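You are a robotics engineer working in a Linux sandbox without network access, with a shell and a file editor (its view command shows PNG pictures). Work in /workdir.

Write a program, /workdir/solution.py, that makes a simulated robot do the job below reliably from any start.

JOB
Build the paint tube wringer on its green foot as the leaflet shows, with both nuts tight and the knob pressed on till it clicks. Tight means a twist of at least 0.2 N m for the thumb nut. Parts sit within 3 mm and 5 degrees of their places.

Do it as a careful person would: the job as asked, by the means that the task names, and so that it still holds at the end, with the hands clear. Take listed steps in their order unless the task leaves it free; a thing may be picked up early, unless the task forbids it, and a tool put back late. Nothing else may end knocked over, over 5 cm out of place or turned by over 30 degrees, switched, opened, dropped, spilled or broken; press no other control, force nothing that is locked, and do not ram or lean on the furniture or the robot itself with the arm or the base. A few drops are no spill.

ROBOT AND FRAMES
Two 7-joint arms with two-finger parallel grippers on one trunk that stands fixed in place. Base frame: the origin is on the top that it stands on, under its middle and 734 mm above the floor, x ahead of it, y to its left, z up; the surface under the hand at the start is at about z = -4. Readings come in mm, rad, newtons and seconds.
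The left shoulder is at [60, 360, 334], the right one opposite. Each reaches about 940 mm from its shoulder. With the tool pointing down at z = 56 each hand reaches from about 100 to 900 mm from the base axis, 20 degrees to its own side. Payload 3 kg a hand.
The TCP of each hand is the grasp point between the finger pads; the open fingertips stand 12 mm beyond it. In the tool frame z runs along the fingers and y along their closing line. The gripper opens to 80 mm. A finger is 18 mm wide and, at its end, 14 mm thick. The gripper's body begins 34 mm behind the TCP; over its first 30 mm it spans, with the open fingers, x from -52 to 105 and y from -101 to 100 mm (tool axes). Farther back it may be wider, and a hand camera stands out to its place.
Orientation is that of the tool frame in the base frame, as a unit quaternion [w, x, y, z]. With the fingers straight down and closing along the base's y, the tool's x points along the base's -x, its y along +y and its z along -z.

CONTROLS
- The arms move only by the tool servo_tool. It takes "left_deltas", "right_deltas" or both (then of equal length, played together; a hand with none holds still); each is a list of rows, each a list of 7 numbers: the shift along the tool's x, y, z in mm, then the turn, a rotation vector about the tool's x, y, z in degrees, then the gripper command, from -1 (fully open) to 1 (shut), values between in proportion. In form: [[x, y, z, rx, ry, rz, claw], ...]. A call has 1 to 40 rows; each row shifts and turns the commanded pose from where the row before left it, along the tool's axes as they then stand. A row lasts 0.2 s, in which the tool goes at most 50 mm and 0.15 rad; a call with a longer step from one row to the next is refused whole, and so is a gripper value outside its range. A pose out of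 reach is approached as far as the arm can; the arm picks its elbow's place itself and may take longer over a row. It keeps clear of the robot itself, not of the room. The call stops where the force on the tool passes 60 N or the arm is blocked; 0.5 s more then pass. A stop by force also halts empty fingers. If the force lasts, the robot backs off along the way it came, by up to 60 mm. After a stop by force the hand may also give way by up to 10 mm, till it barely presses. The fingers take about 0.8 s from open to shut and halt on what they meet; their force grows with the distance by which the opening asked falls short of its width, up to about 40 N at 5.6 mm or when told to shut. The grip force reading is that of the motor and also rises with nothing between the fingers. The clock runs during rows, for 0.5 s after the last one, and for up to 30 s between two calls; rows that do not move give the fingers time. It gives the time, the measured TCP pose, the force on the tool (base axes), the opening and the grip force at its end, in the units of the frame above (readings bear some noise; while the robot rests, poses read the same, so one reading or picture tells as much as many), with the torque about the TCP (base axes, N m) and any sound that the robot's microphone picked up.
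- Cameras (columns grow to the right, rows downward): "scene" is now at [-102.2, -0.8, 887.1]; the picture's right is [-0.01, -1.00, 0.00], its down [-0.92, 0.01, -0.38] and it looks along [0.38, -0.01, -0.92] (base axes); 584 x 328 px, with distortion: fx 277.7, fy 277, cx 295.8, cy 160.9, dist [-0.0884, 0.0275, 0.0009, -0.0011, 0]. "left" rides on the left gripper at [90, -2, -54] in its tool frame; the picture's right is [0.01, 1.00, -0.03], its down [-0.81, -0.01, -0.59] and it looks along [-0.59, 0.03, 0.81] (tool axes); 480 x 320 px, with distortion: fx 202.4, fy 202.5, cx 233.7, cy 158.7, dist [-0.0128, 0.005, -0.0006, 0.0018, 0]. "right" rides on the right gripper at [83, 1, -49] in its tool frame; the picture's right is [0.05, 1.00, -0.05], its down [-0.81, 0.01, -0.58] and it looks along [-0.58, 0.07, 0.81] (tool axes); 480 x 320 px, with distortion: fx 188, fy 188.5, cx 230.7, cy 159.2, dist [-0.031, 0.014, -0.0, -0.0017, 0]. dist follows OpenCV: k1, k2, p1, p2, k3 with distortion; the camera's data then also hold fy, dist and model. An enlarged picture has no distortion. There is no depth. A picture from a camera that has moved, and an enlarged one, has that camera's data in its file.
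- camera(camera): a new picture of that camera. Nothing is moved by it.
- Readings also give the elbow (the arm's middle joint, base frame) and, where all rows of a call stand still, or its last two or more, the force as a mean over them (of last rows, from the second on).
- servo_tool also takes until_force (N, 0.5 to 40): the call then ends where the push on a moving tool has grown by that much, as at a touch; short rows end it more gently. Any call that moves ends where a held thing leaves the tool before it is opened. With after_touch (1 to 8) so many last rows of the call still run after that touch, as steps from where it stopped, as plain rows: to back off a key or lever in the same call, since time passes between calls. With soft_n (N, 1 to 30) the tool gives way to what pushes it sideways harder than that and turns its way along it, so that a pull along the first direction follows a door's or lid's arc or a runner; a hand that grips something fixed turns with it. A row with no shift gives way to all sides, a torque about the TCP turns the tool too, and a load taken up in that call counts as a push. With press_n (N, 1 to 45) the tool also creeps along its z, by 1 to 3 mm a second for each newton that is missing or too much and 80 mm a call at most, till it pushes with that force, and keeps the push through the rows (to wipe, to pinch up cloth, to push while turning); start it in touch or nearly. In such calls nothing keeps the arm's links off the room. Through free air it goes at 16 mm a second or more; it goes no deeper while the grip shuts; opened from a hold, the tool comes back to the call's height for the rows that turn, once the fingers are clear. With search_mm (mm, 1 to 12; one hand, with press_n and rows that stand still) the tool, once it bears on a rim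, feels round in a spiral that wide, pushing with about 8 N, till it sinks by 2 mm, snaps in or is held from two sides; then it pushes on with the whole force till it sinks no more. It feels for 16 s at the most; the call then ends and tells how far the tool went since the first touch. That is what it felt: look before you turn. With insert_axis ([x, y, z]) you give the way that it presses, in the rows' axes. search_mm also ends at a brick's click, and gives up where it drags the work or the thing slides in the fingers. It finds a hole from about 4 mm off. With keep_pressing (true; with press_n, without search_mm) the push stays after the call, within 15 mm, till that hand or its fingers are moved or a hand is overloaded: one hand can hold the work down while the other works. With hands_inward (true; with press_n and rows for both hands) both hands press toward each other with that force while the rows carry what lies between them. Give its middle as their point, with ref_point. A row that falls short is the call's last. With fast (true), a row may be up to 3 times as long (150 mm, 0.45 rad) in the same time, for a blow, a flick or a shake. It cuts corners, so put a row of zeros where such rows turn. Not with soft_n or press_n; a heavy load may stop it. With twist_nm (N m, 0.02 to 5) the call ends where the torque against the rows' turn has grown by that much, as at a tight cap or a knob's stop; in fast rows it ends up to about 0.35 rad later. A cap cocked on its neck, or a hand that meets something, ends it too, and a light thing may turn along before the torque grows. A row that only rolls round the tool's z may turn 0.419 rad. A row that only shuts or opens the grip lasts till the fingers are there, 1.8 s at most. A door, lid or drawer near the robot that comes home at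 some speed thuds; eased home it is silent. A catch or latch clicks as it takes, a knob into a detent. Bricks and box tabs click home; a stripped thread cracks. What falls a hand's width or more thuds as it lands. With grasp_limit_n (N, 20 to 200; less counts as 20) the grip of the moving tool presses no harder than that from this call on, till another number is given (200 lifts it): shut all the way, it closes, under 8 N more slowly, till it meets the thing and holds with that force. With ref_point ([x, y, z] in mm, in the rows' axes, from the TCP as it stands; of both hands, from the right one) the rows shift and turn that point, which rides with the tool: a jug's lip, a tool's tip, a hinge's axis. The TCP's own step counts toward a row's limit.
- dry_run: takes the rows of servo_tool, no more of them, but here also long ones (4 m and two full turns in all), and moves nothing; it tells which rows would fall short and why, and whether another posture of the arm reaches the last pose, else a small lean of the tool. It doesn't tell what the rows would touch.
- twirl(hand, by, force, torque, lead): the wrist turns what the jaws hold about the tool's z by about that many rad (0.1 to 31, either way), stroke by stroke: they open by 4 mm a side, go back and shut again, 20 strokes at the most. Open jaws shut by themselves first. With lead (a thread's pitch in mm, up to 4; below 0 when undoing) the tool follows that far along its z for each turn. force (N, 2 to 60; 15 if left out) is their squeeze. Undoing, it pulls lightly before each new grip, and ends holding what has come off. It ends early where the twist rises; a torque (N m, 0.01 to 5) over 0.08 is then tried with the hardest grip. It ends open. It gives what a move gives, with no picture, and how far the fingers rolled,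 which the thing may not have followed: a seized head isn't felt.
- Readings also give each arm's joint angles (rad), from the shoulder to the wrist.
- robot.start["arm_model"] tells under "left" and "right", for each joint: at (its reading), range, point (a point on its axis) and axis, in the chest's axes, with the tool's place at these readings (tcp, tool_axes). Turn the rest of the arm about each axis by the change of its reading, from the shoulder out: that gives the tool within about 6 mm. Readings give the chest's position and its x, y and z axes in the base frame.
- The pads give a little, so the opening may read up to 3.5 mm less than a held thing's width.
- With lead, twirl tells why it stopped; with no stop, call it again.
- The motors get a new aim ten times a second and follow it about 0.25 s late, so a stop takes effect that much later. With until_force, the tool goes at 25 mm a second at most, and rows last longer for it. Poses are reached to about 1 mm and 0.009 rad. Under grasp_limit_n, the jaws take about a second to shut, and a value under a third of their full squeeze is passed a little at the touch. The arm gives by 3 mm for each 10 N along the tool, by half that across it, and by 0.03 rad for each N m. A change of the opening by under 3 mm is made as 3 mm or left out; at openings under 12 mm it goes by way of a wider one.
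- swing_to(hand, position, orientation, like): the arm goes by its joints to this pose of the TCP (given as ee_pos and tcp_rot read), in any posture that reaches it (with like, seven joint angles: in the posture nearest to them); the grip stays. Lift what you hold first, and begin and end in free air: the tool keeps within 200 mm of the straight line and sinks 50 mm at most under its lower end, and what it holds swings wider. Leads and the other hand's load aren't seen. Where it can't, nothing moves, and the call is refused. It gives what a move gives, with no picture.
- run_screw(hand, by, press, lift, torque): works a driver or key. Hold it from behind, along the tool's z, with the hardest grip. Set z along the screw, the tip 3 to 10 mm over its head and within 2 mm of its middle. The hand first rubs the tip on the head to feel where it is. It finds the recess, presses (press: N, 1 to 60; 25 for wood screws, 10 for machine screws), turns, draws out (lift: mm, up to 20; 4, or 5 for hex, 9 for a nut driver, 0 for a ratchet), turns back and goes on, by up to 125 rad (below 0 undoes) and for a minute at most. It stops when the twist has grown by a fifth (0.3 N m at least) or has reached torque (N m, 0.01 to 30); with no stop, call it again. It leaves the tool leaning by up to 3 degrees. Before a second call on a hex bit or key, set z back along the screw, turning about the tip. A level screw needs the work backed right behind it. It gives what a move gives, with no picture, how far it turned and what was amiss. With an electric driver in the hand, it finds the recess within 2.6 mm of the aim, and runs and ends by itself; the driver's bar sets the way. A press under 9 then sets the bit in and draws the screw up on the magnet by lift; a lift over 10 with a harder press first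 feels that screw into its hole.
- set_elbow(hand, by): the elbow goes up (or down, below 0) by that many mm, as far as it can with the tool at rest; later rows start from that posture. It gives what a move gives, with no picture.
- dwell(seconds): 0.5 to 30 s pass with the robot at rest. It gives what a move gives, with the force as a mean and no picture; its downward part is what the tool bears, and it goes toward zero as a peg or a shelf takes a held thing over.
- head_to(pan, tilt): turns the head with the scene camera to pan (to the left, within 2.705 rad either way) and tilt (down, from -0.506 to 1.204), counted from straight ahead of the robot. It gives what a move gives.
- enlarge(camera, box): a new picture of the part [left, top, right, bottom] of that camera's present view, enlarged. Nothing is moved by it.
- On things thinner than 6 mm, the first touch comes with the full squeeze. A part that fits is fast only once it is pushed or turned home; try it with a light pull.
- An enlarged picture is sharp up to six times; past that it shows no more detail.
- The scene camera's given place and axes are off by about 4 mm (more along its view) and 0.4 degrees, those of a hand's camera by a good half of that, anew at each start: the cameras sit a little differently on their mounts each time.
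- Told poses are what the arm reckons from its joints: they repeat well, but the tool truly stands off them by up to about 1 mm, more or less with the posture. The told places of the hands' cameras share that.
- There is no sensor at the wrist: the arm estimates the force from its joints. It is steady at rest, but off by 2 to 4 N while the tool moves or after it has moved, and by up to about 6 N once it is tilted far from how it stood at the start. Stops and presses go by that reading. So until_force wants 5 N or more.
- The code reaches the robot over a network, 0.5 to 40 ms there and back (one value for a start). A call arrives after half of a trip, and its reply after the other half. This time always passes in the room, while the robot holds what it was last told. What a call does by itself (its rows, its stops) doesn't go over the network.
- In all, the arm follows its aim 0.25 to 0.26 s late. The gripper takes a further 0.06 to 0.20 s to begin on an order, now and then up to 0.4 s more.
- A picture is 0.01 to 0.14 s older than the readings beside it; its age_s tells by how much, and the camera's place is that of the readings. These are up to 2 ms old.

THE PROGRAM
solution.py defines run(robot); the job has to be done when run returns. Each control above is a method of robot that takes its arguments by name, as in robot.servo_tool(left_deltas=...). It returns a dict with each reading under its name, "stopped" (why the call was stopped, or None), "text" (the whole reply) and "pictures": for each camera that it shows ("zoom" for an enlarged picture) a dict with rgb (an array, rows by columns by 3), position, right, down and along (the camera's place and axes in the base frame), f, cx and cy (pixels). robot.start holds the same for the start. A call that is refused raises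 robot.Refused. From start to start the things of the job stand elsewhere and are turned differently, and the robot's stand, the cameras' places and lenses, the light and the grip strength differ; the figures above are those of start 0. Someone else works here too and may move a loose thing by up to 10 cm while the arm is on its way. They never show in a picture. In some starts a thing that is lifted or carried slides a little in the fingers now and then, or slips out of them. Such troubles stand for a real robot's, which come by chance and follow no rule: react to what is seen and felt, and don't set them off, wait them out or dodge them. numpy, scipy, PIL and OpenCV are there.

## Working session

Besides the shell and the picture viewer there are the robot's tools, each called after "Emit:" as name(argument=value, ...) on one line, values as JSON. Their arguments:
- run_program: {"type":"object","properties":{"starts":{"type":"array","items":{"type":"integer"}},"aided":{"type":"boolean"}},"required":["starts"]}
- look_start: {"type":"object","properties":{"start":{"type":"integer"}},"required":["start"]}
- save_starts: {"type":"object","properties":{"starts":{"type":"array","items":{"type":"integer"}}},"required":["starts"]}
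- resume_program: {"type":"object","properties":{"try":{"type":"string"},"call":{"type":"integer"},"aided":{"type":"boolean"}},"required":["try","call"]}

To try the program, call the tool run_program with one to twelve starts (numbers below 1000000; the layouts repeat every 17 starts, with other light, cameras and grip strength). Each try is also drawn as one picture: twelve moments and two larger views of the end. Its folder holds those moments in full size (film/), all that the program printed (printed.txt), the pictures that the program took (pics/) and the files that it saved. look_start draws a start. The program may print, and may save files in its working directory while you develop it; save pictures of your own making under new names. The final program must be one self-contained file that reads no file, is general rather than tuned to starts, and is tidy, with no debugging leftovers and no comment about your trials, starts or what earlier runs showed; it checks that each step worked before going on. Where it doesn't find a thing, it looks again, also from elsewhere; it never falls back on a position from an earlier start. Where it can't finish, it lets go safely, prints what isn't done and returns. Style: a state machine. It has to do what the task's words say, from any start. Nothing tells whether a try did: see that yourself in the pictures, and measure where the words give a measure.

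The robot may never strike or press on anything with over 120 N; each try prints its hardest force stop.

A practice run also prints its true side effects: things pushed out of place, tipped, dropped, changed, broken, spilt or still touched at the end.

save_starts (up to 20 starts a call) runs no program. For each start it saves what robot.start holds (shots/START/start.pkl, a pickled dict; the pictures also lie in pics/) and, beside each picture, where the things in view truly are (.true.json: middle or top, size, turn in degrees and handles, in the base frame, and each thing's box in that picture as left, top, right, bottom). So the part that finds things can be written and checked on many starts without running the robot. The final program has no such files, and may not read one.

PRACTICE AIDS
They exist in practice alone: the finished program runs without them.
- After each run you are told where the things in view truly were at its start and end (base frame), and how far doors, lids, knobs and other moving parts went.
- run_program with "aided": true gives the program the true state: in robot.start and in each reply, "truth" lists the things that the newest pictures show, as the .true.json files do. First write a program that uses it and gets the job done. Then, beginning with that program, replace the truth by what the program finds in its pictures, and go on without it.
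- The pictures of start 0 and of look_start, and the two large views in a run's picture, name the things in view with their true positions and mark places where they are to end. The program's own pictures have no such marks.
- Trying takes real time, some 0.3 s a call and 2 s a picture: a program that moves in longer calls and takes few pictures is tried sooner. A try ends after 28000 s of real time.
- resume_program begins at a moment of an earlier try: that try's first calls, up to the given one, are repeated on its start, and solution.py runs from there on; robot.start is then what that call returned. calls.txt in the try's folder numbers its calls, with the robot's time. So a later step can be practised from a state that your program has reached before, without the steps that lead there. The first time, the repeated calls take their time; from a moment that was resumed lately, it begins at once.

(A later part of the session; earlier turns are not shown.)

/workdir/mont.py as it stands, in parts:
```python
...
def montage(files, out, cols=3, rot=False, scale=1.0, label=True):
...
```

Emit:
run_program(starts=[204,205,206,207,208,209,210,211,212,213,214,215])

```text
start 204: the program ran to its end; ended at 830 s after 448 calls; force stops 0; side effects: none; picture: runs/046_start204/film.png
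truly, at the start (base frame, mm): brass saddle middle [399.0, -136.0, 11.0], turned -42.0 degrees; brass saddle middle [80.0, 152.0, 11.0], turned 47.0 degrees; spacer block middle [303.0, 283.0, 11.0], turned 25.0 degrees; spacer block middle [251.0, -183.0, 11.0], turned -107.0 degrees; top block middle [287.0, 101.0, 6.0], turned 166.0 degrees; top block middle [422.0, -2.0, 6.0], turned 58.0 degrees; drive roller middle [386.0, 268.0, 17.0], turned 153.0 degrees; top roller middle [449.0, 251.0, 17.0], turned -27.0 degrees; bridge plate middle [432.0, -255.0, 18.0], turned -89.0 degrees; thumb nut middle [127.0, -212.0, 3.0], turned -162.0 degrees; thumb nut middle [270.0, -281.0, 3.0], turned -48.0 degrees; winding knob middle [401.0, -366.0, 24.0], turned 29.0 degrees; leaflet middle [616.0, 30.0, 129.0], turned -91.0 degrees; bridge board middle [402.0, -292.0, 5.0], turned -89.0 degrees; roller board middle [419.0, 266.0, 2.0], turned -117.0 degrees
truly, at the end (base frame, mm): brass saddle middle [338.0, -38.0, 22.0], turned -95.0 degrees; spacer block middle [339.0, -38.0, 50.0], turned -95.0 degrees; top block middle [347.0, 60.0, 74.0], turned 85.0 degrees; drive roller middle [342.0, 1.0, 36.0], turned 175.0 degrees; top roller middle [343.0, 11.0, 64.0], turned -5.0 degrees; bridge plate middle [343.0, 11.0, 87.0], turned -95.0 degrees; thumb nut middle [353.0, -39.0, 98.0], turned -26.0 degrees; thumb nut middle [333.0, 61.0, 98.0], turned 167.0 degrees; winding knob middle [336.0, -65.0, 36.0], turned -5.0 degrees; steel cup middle [315.0, 528.0, 11.0], turned -86.0 degrees; steel cup middle [351.0, 643.0, 11.0], turned -60.0 degrees
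Hitch: the knob has to be taken anew.
The wringer is built.

start 205: the program ran to its end; ended at 856 s after 471 calls; force stops 0; side effects: none; picture: runs/046_start205/film.png
truly, at the start (base frame, mm): brass saddle middle [236.0, 290.0, 14.0], turned 143.0 degrees; brass saddle middle [405.0, -61.0, 14.0], turned 96.0 degrees; spacer block middle [389.0, 49.0, 14.0], turned 150.0 degrees; spacer block middle [221.0, -177.0, 14.0], turned -134.0 degrees; top block middle [219.0, 72.0, 9.0], turned -74.0 degrees; top block middle [138.0, -149.0, 9.0], turned -63.0 degrees; drive roller middle [360.0, 169.0, 20.0], turned -155.0 degrees; top roller middle [407.0, 205.0, 20.0], turned 25.0 degrees; bridge plate middle [473.0, -306.0, 22.0], turned -137.0 degrees; thumb nut middle [215.0, -293.0, 6.0], turned 154.0 degrees; winding knob middle [428.0, -416.0, 28.0], turned -166.0 degrees; roller board middle [381.0, 192.0, 3.0], turned -65.0 degrees; bridge board middle [422.0, -352.0, 8.0], turned -85.0 degrees; leaflet middle [595.0, -51.0, 125.0], turned -84.0 degrees; head rail middle [357.0, 430.0, 4.0], turned 26.0 degrees
truly, at the end (base frame, mm): brass saddle middle [319.0, -135.0, 27.0], turned 96.0 degrees; drive roller middle [314.0, -93.0, 43.0], turned -174.0 degrees; top roller middle [313.0, -80.0, 74.0], turned -174.0 degrees; bridge plate middle [313.0, -80.0, 100.0], turned -84.0 degrees; thumb nut middle [335.0, -133.0, 112.0], turned 26.0 degrees; thumb nut middle [291.0, -27.0, 112.0], turned -175.0 degrees; winding knob middle [322.0, -166.0, 43.0], turned 6.0 degrees; clamp bar middle [354.0, 673.0, 12.0], turned -53.0 degrees; ledge middle [238.0, 661.0, 14.0], turned -84.0 degrees
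Hitch: the top block needs another grasp.
The wringer is built.

start 206: the program ran to its end; ended at 1104 s after 544 calls; force stops 0; side effects: none; picture: runs/046_start206/film.png
truly, at the start (base frame, mm): brass saddle middle [269.0, -284.0, 4.0], turned 151.0 degrees; brass saddle middle [180.0, -293.0, 4.0], turned -136.0 degrees; spacer block middle [389.0, -296.0, 4.0], turned 30.0 degrees; spacer block middle [380.0, -529.0, 4.0], turned 86.0 degrees; drive roller middle [318.0, -148.0, 11.0], turned 25.0 degrees; top roller middle [365.0, -113.0, 11.0], turned 25.0 degrees; bridge plate middle [320.0, -706.0, 11.0], turned -71.0 degrees; thumb nut middle [304.0, -353.0, -3.0], turned 107.0 degrees; thumb nut middle [448.0, -695.0, -3.0], turned 22.0 degrees; winding knob middle [321.0, -815.0, 17.0], turned 123.0 degrees; leaflet middle [592.0, -469.0, 118.0], turned -93.0 degrees; bridge board middle [305.0, -751.0, -1.0], turned -71.0 degrees; head rail middle [420.0, 43.0, -4.0], turned -29.0 degrees; roller board middle [340.0, -126.0, -4.0], turned -65.0 degrees
truly, at the end (base frame, mm): brass saddle middle [306.0, -503.0, 15.0], turned 86.0 degrees; brass saddle middle [311.0, -405.0, 15.0], turned -93.0 degrees; spacer block middle [305.0, -502.0, 44.0], turned -93.0 degrees; spacer block middle [311.0, -406.0, 44.0], turned 87.0 degrees; top block middle [311.0, -406.0, 67.0], turned -93.0 degrees; top block middle [306.0, -503.0, 67.0], turned -93.0 degrees; drive roller middle [308.0, -465.0, 29.0], turned 177.0 degrees; top roller middle [309.0, -454.0, 57.0], turned 177.0 degrees; bridge plate middle [309.0, -454.0, 80.0], turned 87.0 degrees; thumb nut middle [297.0, -405.0, 91.0], turned -113.0 degrees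; thumb nut middle [320.0, -503.0, 91.0], turned 164.0 degrees; winding knob middle [304.0, -530.0, 29.0], turned -3.0 degrees; easel base middle [379.0, 524.0, 7.0], turned -93.0 degrees
Hitch: the fingers did not come round the brass saddle.
Hitch: the top block is not where it was.
Hitch: the left top block caught on its way down.
The wringer is built.

start 207: the program ran to its end; ended at 947 s after 517 calls; force stops 0; side effects: none; picture: runs/046_start207/film.png
truly, at the start (base frame, mm): brass saddle middle [276.0, -212.0, 10.0], turned 147.0 degrees; brass saddle middle [147.0, -75.0, 10.0], turned -119.0 degrees; spacer block middle [429.0, -281.0, 10.0], turned -110.0 degrees; spacer block middle [233.0, -603.0, 10.0], turned 74.0 degrees; top block middle [520.0, -482.0, 4.0], turned 13.0 degrees; top block middle [184.0, -32.0, 4.0], turned 106.0 degrees; drive roller middle [397.0, -143.0, 17.0], turned 37.0 degrees; top roller middle [455.0, -146.0, 17.0], turned 165.0 degrees; bridge plate middle [432.0, -499.0, 15.0], turned 98.0 degrees; thumb nut middle [533.0, -705.0, 1.0], turned 159.0 degrees; thumb nut middle [338.0, -460.0, 9.0], turned 98.0 degrees; winding knob middle [342.0, -594.0, 23.0], turned 160.0 degrees; roller board middle [428.0, -139.0, 0.0], turned -105.0 degrees; leaflet middle [628.0, -259.0, 118.0], turned -85.0 degrees; bridge board middle [370.0, -522.0, 2.0], turned -110.0 degrees
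truly, at the end (base frame, mm): brass saddle middle [349.0, -377.0, 22.0], turned 94.0 degrees; brass saddle middle [341.0, -268.0, 22.0], turned -86.0 degrees; spacer block middle [341.0, -269.0, 54.0], turned -86.0 degrees; top block middle [349.0, -378.0, 81.0], turned 94.0 degrees; top block middle [341.0, -268.0, 81.0], turned 94.0 degrees; drive roller middle [346.0, -335.0, 38.0], turned -176.0 degrees; top roller middle [344.0, -323.0, 70.0], turned -176.0 degrees; bridge plate middle [345.0, -324.0, 95.0], turned -86.0 degrees; thumb nut middle [325.0, -270.0, 107.0], turned -1.0 degrees; winding knob middle [351.0, -408.0, 38.0], turned -176.0 degrees; easel base middle [292.0, 656.0, 11.0], turned -86.0 degrees
Hitch: the knob has to be taken anew.
The wringer is built.

start 208: the program ran to its end; ended at 858 s after 431 calls; force stops 0; side effects: none; picture: runs/046_start208/film.png
truly, at the start (base frame, mm): brass saddle middle [257.0, 127.0, 8.0], turned -128.0 degrees; brass saddle middle [194.0, -19.0, 8.0], turned 144.0 degrees; spacer block middle [493.0, 444.0, 8.0], turned -73.0 degrees; spacer block middle [470.0, 124.0, 8.0], turned 144.0 degrees; top block middle [526.0, 341.0, 3.0], turned 139.0 degrees; top block middle [363.0, 6.0, 3.0], turned 78.0 degrees; drive roller middle [380.0, 272.0, 15.0], turned -10.0 degrees; top roller middle [447.0, 272.0, 15.0], turned 170.0 degrees; bridge plate middle [413.0, -130.0, 14.0], turned -87.0 degrees; thumb nut middle [108.0, -210.0, 0.0], turned 143.0 degrees; thumb nut middle [302.0, -318.0, 0.0], turned 13.0 degrees; winding knob middle [405.0, -234.0, 21.0], turned -179.0 degrees; roller board middle [415.0, 277.0, -2.0], turned -100.0 degrees; leaflet middle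 [637.0, 73.0, 120.0], turned -97.0 degrees; bridge board middle [406.0, -153.0, 1.0], turned -91.0 degrees; head rail middle [485.0, 599.0, -2.0], turned -34.0 degrees
truly, at the end (base frame, mm): spacer block middle [353.0, 146.0, 51.0], turned -98.0 degrees; spacer block middle [340.0, 40.0, 51.0], turned 83.0 degrees; top block middle [341.0, 40.0, 77.0], turned 83.0 degrees; drive roller middle [345.0, 82.0, 35.0], turned 173.0 degrees; top roller middle [347.0, 94.0, 66.0], turned 173.0 degrees; bridge plate middle [347.0, 94.0, 91.0], turned -97.0 degrees; thumb nut middle [337.0, 148.0, 103.0], turned -151.0 degrees; thumb nut middle [356.0, 39.0, 103.0], turned -78.0 degrees; winding knob middle [337.0, 11.0, 35.0], turned -7.0 degrees; steel cup middle [321.0, 664.0, 7.0], turned -111.0 degrees
Hitch: the drive roller needs another grasp.
The wringer is built.

start 209: the program ran to its end; ended at 874 s after 441 calls; force stops 0; side effects: none; picture: runs/046_start209/film.png
truly, at the start (base frame, mm): brass saddle middle [104.0, 215.0, 14.0], turned 115.0 degrees; brass saddle middle [193.0, 181.0, 14.0], turned -9.0 degrees; spacer block middle [167.0, -87.0, 14.0], turned 11.0 degrees; spacer block middle [300.0, 188.0, 14.0], turned -35.0 degrees; top block middle [413.0, -31.0, 9.0], turned -49.0 degrees; top block middle [498.0, -273.0, 9.0], turned -118.0 degrees; drive roller middle [300.0, 305.0, 21.0], turned -1.0 degrees; top roller middle [363.0, 332.0, 21.0], turned 3.0 degrees; bridge plate middle [347.0, -212.0, 21.0], turned 76.0 degrees; thumb nut middle [212.0, 50.0, 6.0], turned -1.0 degrees; thumb nut middle [99.0, -227.0, 6.0], turned 113.0 degrees; winding knob middle [324.0, -315.0, 27.0], turned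 141.0 degrees; leaflet middle [574.0, 83.0, 136.0], turned -87.0 degrees; head rail middle [449.0, 599.0, 5.0], turned -28.0 degrees; steel cup middle [269.0, 584.0, 13.0], turned -129.0 degrees; roller board middle [331.0, 331.0, 5.0], turned -87.0 degrees
truly, at the end (base frame, mm): brass saddle middle [324.0, 1.0, 26.0], turned -90.0 degrees; drive roller middle [324.0, 40.0, 40.0], turned -180.0 degrees; top roller middle [325.0, 52.0, 69.0], turned 180.0 degrees; bridge plate middle [325.0, 51.0, 93.0], turned 90.0 degrees; thumb nut middle [339.0, 1.0, 103.0], turned -154.0 degrees; thumb nut middle [310.0, 101.0, 103.0], turned 46.0 degrees; winding knob middle [325.0, -27.0, 40.0], turned 0.0 degrees; steel cup middle [269.0, 584.0, 13.0], turned -129.0 degrees; steel cup middle [244.0, 678.0, 13.0], turned -131.0 degrees
The wringer is built.

start 210: the program ran to its end; ended at 1287 s after 634 calls; force stops 0; side effects: none; picture: runs/046_start210/film.png
truly, at the start (base frame, mm): brass saddle middle [156.0, 205.0, 6.0], turned -63.0 degrees; brass saddle middle [254.0, 38.0, 6.0], turned -141.0 degrees; spacer block middle [226.0, -77.0, 6.0], turned -94.0 degrees; spacer block middle [471.0, -164.0, 6.0], turned -122.0 degrees; top block middle [262.0, 343.0, 1.0], turned -76.0 degrees; top block middle [230.0, -441.0, 1.0], turned -159.0 degrees; drive roller middle [368.0, 191.0, 12.0], turned -175.0 degrees; top roller middle [428.0, 207.0, 12.0], turned -175.0 degrees; bridge plate middle [388.0, -250.0, 12.0], turned -105.0 degrees; thumb nut middle [365.0, -457.0, -2.0], turned -16.0 degrees; thumb nut middle [139.0, -82.0, -2.0], turned -87.0 degrees; winding knob middle [335.0, -345.0, 19.0], turned -15.0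 degrees; leaflet middle [614.0, -41.0, 127.0], turned -85.0 degrees; bridge board middle [354.0, -277.0, 0.0], turned -105.0 degrees; roller board middle [397.0, 204.0, -3.0], turned -85.0 degrees
truly, at the end (base frame, mm): brass saddle middle [336.0, -115.0, 18.0], turned -85.0 degrees; brass saddle middle [327.0, -14.0, 18.0], turned -85.0 degrees; spacer block middle [335.0, -115.0, 47.0], turned -85.0 degrees; top block middle [336.0, -115.0, 72.0], turned 95.0 degrees; drive roller middle [332.0, -75.0, 32.0], turned -176.0 degrees; top roller middle [331.0, -65.0, 61.0], turned 5.0 degrees; bridge plate middle [331.0, -64.0, 85.0], turned -85.0 degrees; thumb nut middle [350.0, -113.0, 96.0], turned -150.0 degrees; thumb nut middle [312.0, -15.0, 96.0], turned 40.0 degrees; winding knob middle [337.0, -143.0, 32.0], turned 5.0 degrees; head rail middle [355.0, 500.0, -3.0], turned 5.0 degrees
Hitch: the brass saddle slipped out of the fingers.
Hitch: the top block needs another grasp.
Hitch: the top block needs another grasp.
Hitch: the top block needs another grasp.
Hitch: the thumb nut slipped out of the fingers.
Hitch: the thumb nut slipped out of the fingers.
Hitch: the fingers did not come round the thumb nut.
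Hitch: the thumb nut needs another grasp.
Hitch: the knob needs another grasp.
Hitch: the knob needs another grasp.
The wringer is built.

start 211: the program ran to its end; ended at 791 s after 442 calls; force stops 0; side effects: none; picture: runs/046_start211/film.png
truly, at the start (base frame, mm): brass saddle middle [405.0, -308.0, 10.0], turned -122.0 degrees; spacer block middle [194.0, 43.0, 10.0], turned 35.0 degrees; spacer block middle [534.0, -469.0, 10.0], turned 168.0 degrees; top block middle [258.0, -102.0, 4.0], turned -123.0 degrees; drive roller middle [358.0, 33.0, 16.0], turned -172.0 degrees; top roller middle [414.0, 52.0, 16.0], turned -172.0 degrees; bridge plate middle [455.0, -451.0, 16.0], turned -80.0 degrees; thumb nut middle [198.0, -91.0, 1.0], turned 90.0 degrees; thumb nut middle [333.0, -341.0, 1.0], turned 112.0 degrees; winding knob middle [446.0, -567.0, 24.0], turned 10.0 degrees; leaflet middle [614.0, -153.0, 119.0], turned -87.0 degrees; bridge board middle [434.0, -493.0, 3.0], turned -80.0 degrees; roller board middle [385.0, 48.0, -1.0], turned -82.0 degrees
truly, at the end (base frame, mm): brass saddle middle [343.0, -253.0, 23.0], turned -83.0 degrees; brass saddle middle [330.0, -143.0, 23.0], turned 96.0 degrees; spacer block middle [330.0, -143.0, 55.0], turned -84.0 degrees; drive roller middle [338.0, -210.0, 38.0], turned -174.0 degrees; top roller middle [336.0, -198.0, 71.0], turned -174.0 degrees; bridge plate middle [337.0, -198.0, 97.0], turned 97.0 degrees; thumb nut middle [359.0, -251.0, 109.0], turned 89.0 degrees; thumb nut middle [315.0, -145.0, 109.0], turned -92.0 degrees; winding knob middle [346.0, -284.0, 38.0], turned 6.0 degrees; clamp bar middle [352.0, 553.0, 9.0], turned -84.0 degrees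; ledge middle [257.0, 543.0, 10.0], turned -84.0 degrees; clamp rest middle [360.0, 554.0, 0.0], turned -84.0 degrees
The wringer is built.

start 212: the program ran to its end; ended at 872 s after 458 calls; force stops 0; side effects: none; picture: runs/046_start212/film.png
truly, at the start (base frame, mm): brass saddle middle [146.0, 22.0, 12.0], turned 86.0 degrees; brass saddle middle [110.0, 130.0, 12.0], turned 143.0 degrees; spacer block middle [468.0, 67.0, 12.0], turned -144.0 degrees; spacer block middle [231.0, -141.0, 12.0], turned -138.0 degrees; top block middle [425.0, -70.0, 7.0], turned -57.0 degrees; top block middle [160.0, -214.0, 7.0], turned 116.0 degrees; drive roller middle [296.0, 177.0, 18.0], turned 149.0 degrees; top roller middle [353.0, 157.0, 18.0], turned -31.0 degrees; bridge plate middle [339.0, -304.0, 19.0], turned 118.0 degrees; thumb nut middle [328.0, -122.0, 5.0], turned -97.0 degrees; thumb nut middle [519.0, -353.0, 5.0], turned 43.0 degrees; winding knob middle [333.0, -400.0, 25.0], turned -157.0 degrees; leaflet middle [613.0, -17.0, 129.0], turned -94.0 degrees; bridge board middle [317.0, -336.0, 7.0], turned -74.0 degrees; roller board middle [327.0, 172.0, 3.0], turned -121.0 degrees; head rail middle [459.0, 509.0, 4.0], turned 43.0 degrees
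truly, at the end (base frame, mm): spacer block middle [327.0, -47.0, 51.0], turned -94.0 degrees; drive roller middle [329.0, -9.0, 37.0], turned 176.0 degrees; bridge plate middle [330.0, 2.0, 88.0], turned -94.0 degrees; thumb nut middle [341.0, -48.0, 98.0], turned 63.0 degrees; thumb nut middle [319.0, 50.0, 98.0], turned -86.0 degrees; winding knob middle [325.0, -74.0, 37.0], turned -4.0 degrees; steel cup middle [341.0, 536.0, 13.0], turned -147.0 degrees; steel cup middle [350.0, 611.0, 13.0], turned -150.0 degrees
Hitch: the left spacer block is not fast in its place.
The wringer is built.

start 213: the program ran to its end; ended at 990 s after 482 calls; force stops 0; side effects: none; picture: runs/046_start213/film.png
truly, at the start (base frame, mm): brass saddle middle [223.0, 143.0, 8.0], turned 134.0 degrees; brass saddle middle [446.0, 106.0, 8.0], turned 174.0 degrees; spacer block middle [408.0, 178.0, 8.0], turned 101.0 degrees; spacer block middle [297.0, 285.0, 8.0], turned -180.0 degrees; top block middle [164.0, 64.0, 3.0], turned 3.0 degrees; top block middle [333.0, -213.0, 10.0], turned -66.0 degrees; drive roller middle [425.0, 314.0, 14.0], turned 5.0 degrees; top roller middle [489.0, 332.0, 14.0], turned 5.0 degrees; bridge plate middle [430.0, -152.0, 14.0], turned -145.0 degrees; thumb nut middle [281.0, -356.0, 0.0], turned -85.0 degrees; thumb nut middle [168.0, -127.0, 0.0], turned 107.0 degrees; winding knob middle [362.0, -244.0, 21.0], turned 71.0 degrees; leaflet middle [635.0, 49.0, 122.0], turned -94.0 degrees; roller board middle [457.0, 329.0, -2.0], turned -85.0 degrees
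truly, at the end (base frame, mm): brass saddle middle [350.0, 28.0, 20.0], turned -95.0 degrees; spacer block middle [351.0, 27.0, 51.0], turned -95.0 degrees; drive roller middle [354.0, 69.0, 35.0], turned 175.0 degrees; top roller middle [356.0, 80.0, 66.0], turned 175.0 degrees; bridge plate middle [356.0, 79.0, 91.0], turned -95.0 degrees; thumb nut middle [344.0, 134.0, 102.0], turned 55.0 degrees; thumb nut middle [366.0, 26.0, 102.0], turned -133.0 degrees; winding knob middle [348.0, -2.0, 35.0], turned 174.0 degrees; steel cup middle [285.0, 632.0, 8.0], turned -67.0 degrees
Hitch: the spacer block slipped out of the fingers.
Hitch: the thumb nut needs another grasp.
The wringer is built.

start 214: the program ran to its end; ended at 860 s after 439 calls; force stops 0; side effects: none; picture: runs/046_start214/film.png
truly, at the start (base frame, mm): brass saddle middle [441.0, 42.0, 10.0], turned 47.0 degrees; brass saddle middle [216.0, 57.0, 10.0], turned -147.0 degrees; spacer block middle [182.0, 11.0, 10.0], turned 121.0 degrees; spacer block middle [152.0, -112.0, 10.0], turned 60.0 degrees; top block middle [290.0, 302.0, 5.0], turned 38.0 degrees; top block middle [231.0, -55.0, 5.0], turned 108.0 degrees; drive roller middle [387.0, 178.0, 17.0], turned -173.0 degrees; top roller middle [443.0, 196.0, 17.0], turned 7.0 degrees; bridge plate middle [320.0, -301.0, 17.0], turned -52.0 degrees; thumb nut middle [264.0, -148.0, 2.0], turned 68.0 degrees; thumb nut middle [447.0, -24.0, 2.0], turned -26.0 degrees; winding knob middle [362.0, -402.0, 23.0], turned 61.0 degrees; leaflet middle [610.0, -22.0, 119.0], turned -89.0 degrees; roller board middle [414.0, 192.0, 1.0], turned -83.0 degrees; bridge board middle [319.0, -345.0, 4.0],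 turned -52.0 degrees
truly, at the end (base frame, mm): brass saddle middle [324.0, -96.0, 21.0], turned -88.0 degrees; brass saddle middle [321.0, 5.0, 21.0], turned 92.0 degrees; spacer block middle [324.0, -96.0, 51.0], turned 92.0 degrees; top block middle [324.0, -96.0, 75.0], turned 92.0 degrees; drive roller middle [323.0, -57.0, 36.0], turned -179.0 degrees; top roller middle [322.0, -46.0, 65.0], turned 2.0 degrees; bridge plate middle [322.0, -45.0, 89.0], turned -88.0 degrees; thumb nut middle [306.0, 5.0, 99.0], turned -90.0 degrees; thumb nut middle [339.0, -95.0, 99.0], turned 99.0 degrees; winding knob middle [325.0, -124.0, 36.0], turned 1.0 degrees
The wringer is built.

start 215: the program ran to its end; ended at 913 s after 453 calls; force stops 0; side effects: none; picture: runs/046_start215/film.png
truly, at the start (base frame, mm): brass saddle middle [179.0, -41.0, 9.0], turned 152.0 degrees; brass saddle middle [395.0, -99.0, 9.0], turned 96.0 degrees; spacer block middle [200.0, 240.0, 9.0], turned 0.0 degrees; spacer block middle [170.0, -216.0, 9.0], turned -30.0 degrees; top block middle [326.0, 319.0, 4.0], turned 103.0 degrees; top block middle [182.0, -392.0, 4.0], turned 38.0 degrees; drive roller middle [307.0, 140.0, 15.0], turned -165.0 degrees; top roller middle [364.0, 167.0, 15.0], turned -165.0 degrees; bridge plate middle [442.0, -290.0, 14.0], turned -112.0 degrees; thumb nut middle [455.0, 23.0, 1.0], turned -132.0 degrees; thumb nut middle [460.0, -45.0, 1.0], turned -144.0 degrees; winding knob middle [369.0, -384.0, 23.0], turned -22.0 degrees; bridge board middle [400.0, -313.0, 1.0], turned -112.0 degrees; leaflet middle [622.0, 14.0, 135.0], turned -86.0 degrees
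truly, at the end (base frame, mm): brass saddle middle [353.0, -77.0, 22.0], turned -86.0 degrees; spacer block middle [353.0, -77.0, 54.0], turned -85.0 degrees; top block middle [353.0, -77.0, 81.0], turned 95.0 degrees; drive roller middle [350.0, -33.0, 38.0], turned -176.0 degrees; top roller middle [348.0, -21.0, 70.0], turned 4.0 degrees; bridge plate middle [349.0, -21.0, 97.0], turned -85.0 degrees; thumb nut middle [328.0, 33.0, 108.0], turned 155.0 degrees; thumb nut middle [370.0, -76.0, 108.0], turned 10.0 degrees; winding knob middle [355.0, -108.0, 38.0], turned -176.0 degrees; head rail middle [375.0, 542.0, -1.0], turned 5.0 degrees
The wringer is built.
```

```bash
cd /workdir; ls runs/046_start207/pics | tail -8; ls runs/046_start207/film; tail -22 runs/046_start207/calls.txt; grep -n twirl runs/046_start207/calls.txt; cat pc.py
```

```text
554_zoom.json
554_zoom.png
564_zoom.json
564_zoom.png
565_zoom.json
565_zoom.png
566_zoom.json
566_zoom.png
00_0s.png
01_30s.png
02_54s.png
03_92s.png
04_144s.png
05_181s.png
06_254s.png
07_319s.png
08_443s.png
09_692s.png
10_843s.png
11_947s.png
495 913.2 s servo_tool
496 914.8 s servo_tool
497 914.8 s enlarge
498 917.5 s swing_to
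499 919.4 s swing_to
500 920.4 s dwell
501 920.4 s enlarge
502 921.2 s enlarge
503 921.3 s enlarge
504 922.5 s servo_tool
505 929.2 s servo_tool
506 936.1 s servo_tool
507 936.8 s servo_tool
508 939.4 s servo_tool
509 940.2 s servo_tool
510 941.5 s servo_tool
511 943.2 s servo_tool
512 943.2 s enlarge
513 943.2 s enlarge
514 943.3 s enlarge
515 945.4 s swing_to
516 947.1 s swing_to
382:382 557.0 s twirl
385:385 623.2 s twirl
388:388 650.8 s twirl
429:429 760.5 s twirl
432:432 843.1 s twirl
# pc.py run call... : montage of the zoom pictures of these calls (or a range a-b)
import glob,sys,mont
run='/workdir/runs/'+sys.argv[1]
c=[int(l.split()[0]) for l in open(run+'/calls.txt') if 'enlarge' in l]
p=sorted(glob.glob(run+'/pics/*_zoom.png'),key=lambda s:int(s.split('/')[-1].split('_')[0]))
m=dict(zip(c,p)); import cv2,numpy as np
sel=[k for a in sys.argv[2:] for k in c if int(a.split('-')[0])<=k<=int(a.split('-')[-1])]
ims=[]
for k in sel:
    im=cv2.imread(m[k]); im=np.uint8(np.clip(im*max(1,100/im.mean()),0,255)); im=cv2.resize(im,(336,224) if len(sel)>6 else (480,320),interpolation=cv2.INTER_AREA); cv2.putText(im,str(k),(2,14),0,.5,(0,255,255),1); ims.append(im)
mont.montage(ims,'/tmp/s.png',4 if len(sel)>6 else 3)
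```

View /workdir/runs/046_start207/film.png

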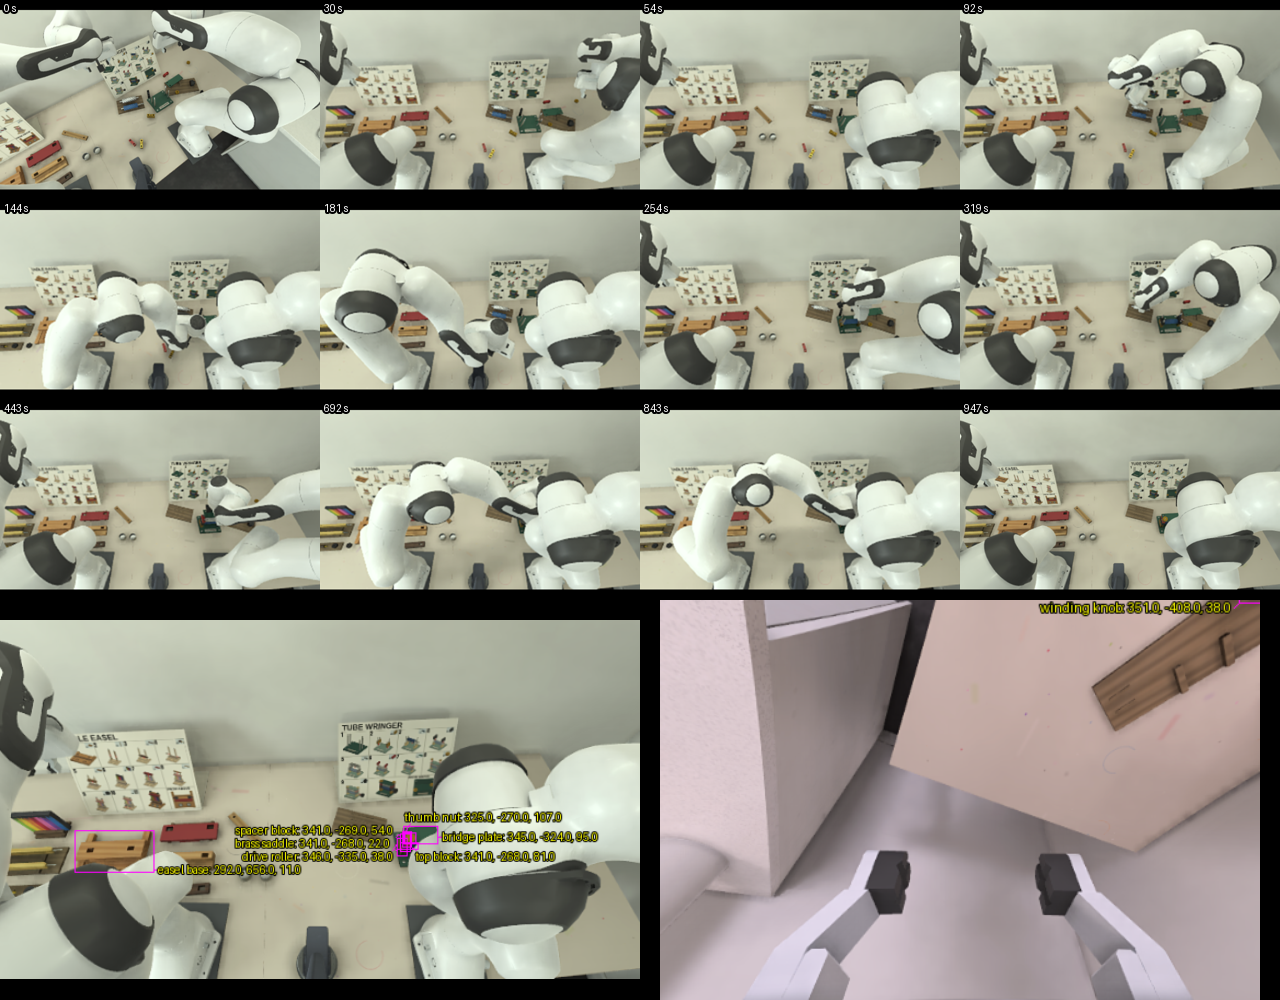

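```bash
cd /workdir; cat > ends.py <<'EOF'
import glob,sys,mont,cv2,numpy as np
ims=[]
for run in sorted(glob.glob('/workdir/runs/%s_start*'%sys.argv[1])):
    p=sorted(glob.glob(run+'/pics/*_zoom.png'),key=lambda s:int(s.split('/')[-1].split('_')[0]))
    im=cv2.imread(p[-3]); im=np.uint8(np.clip(255*(im*max(1,90/im.mean())/255)**0.75,0,255)); cv2.putText(im,run.split('start')[-1],(2,18),0,.7,(0,255,255),2); ims.append(im)
mont.montage(ims,'/tmp/s.png',3)
EOF
python3 - 046 < ends.py
```

```text
(no output)
```

View /tmp/s.png

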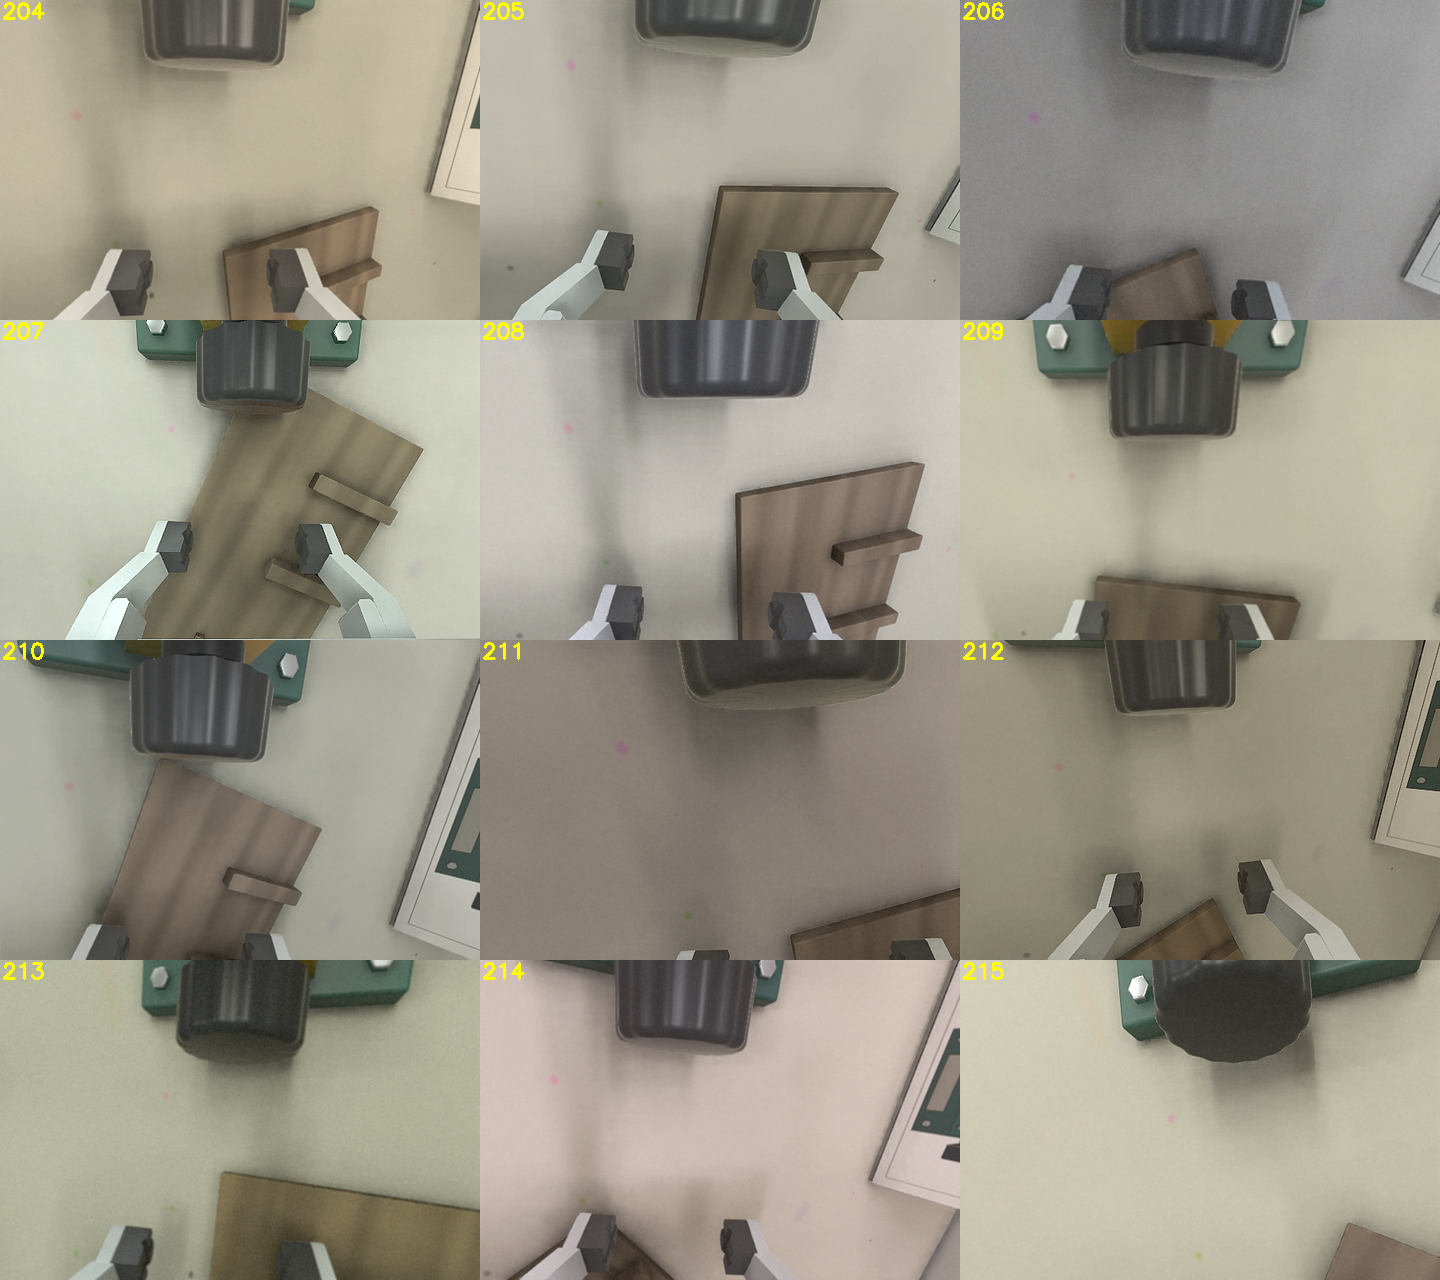

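```bash
cd /workdir; python3 - 046_start207 389-394 433-438 < pc.py
```

```text
(no output)
```

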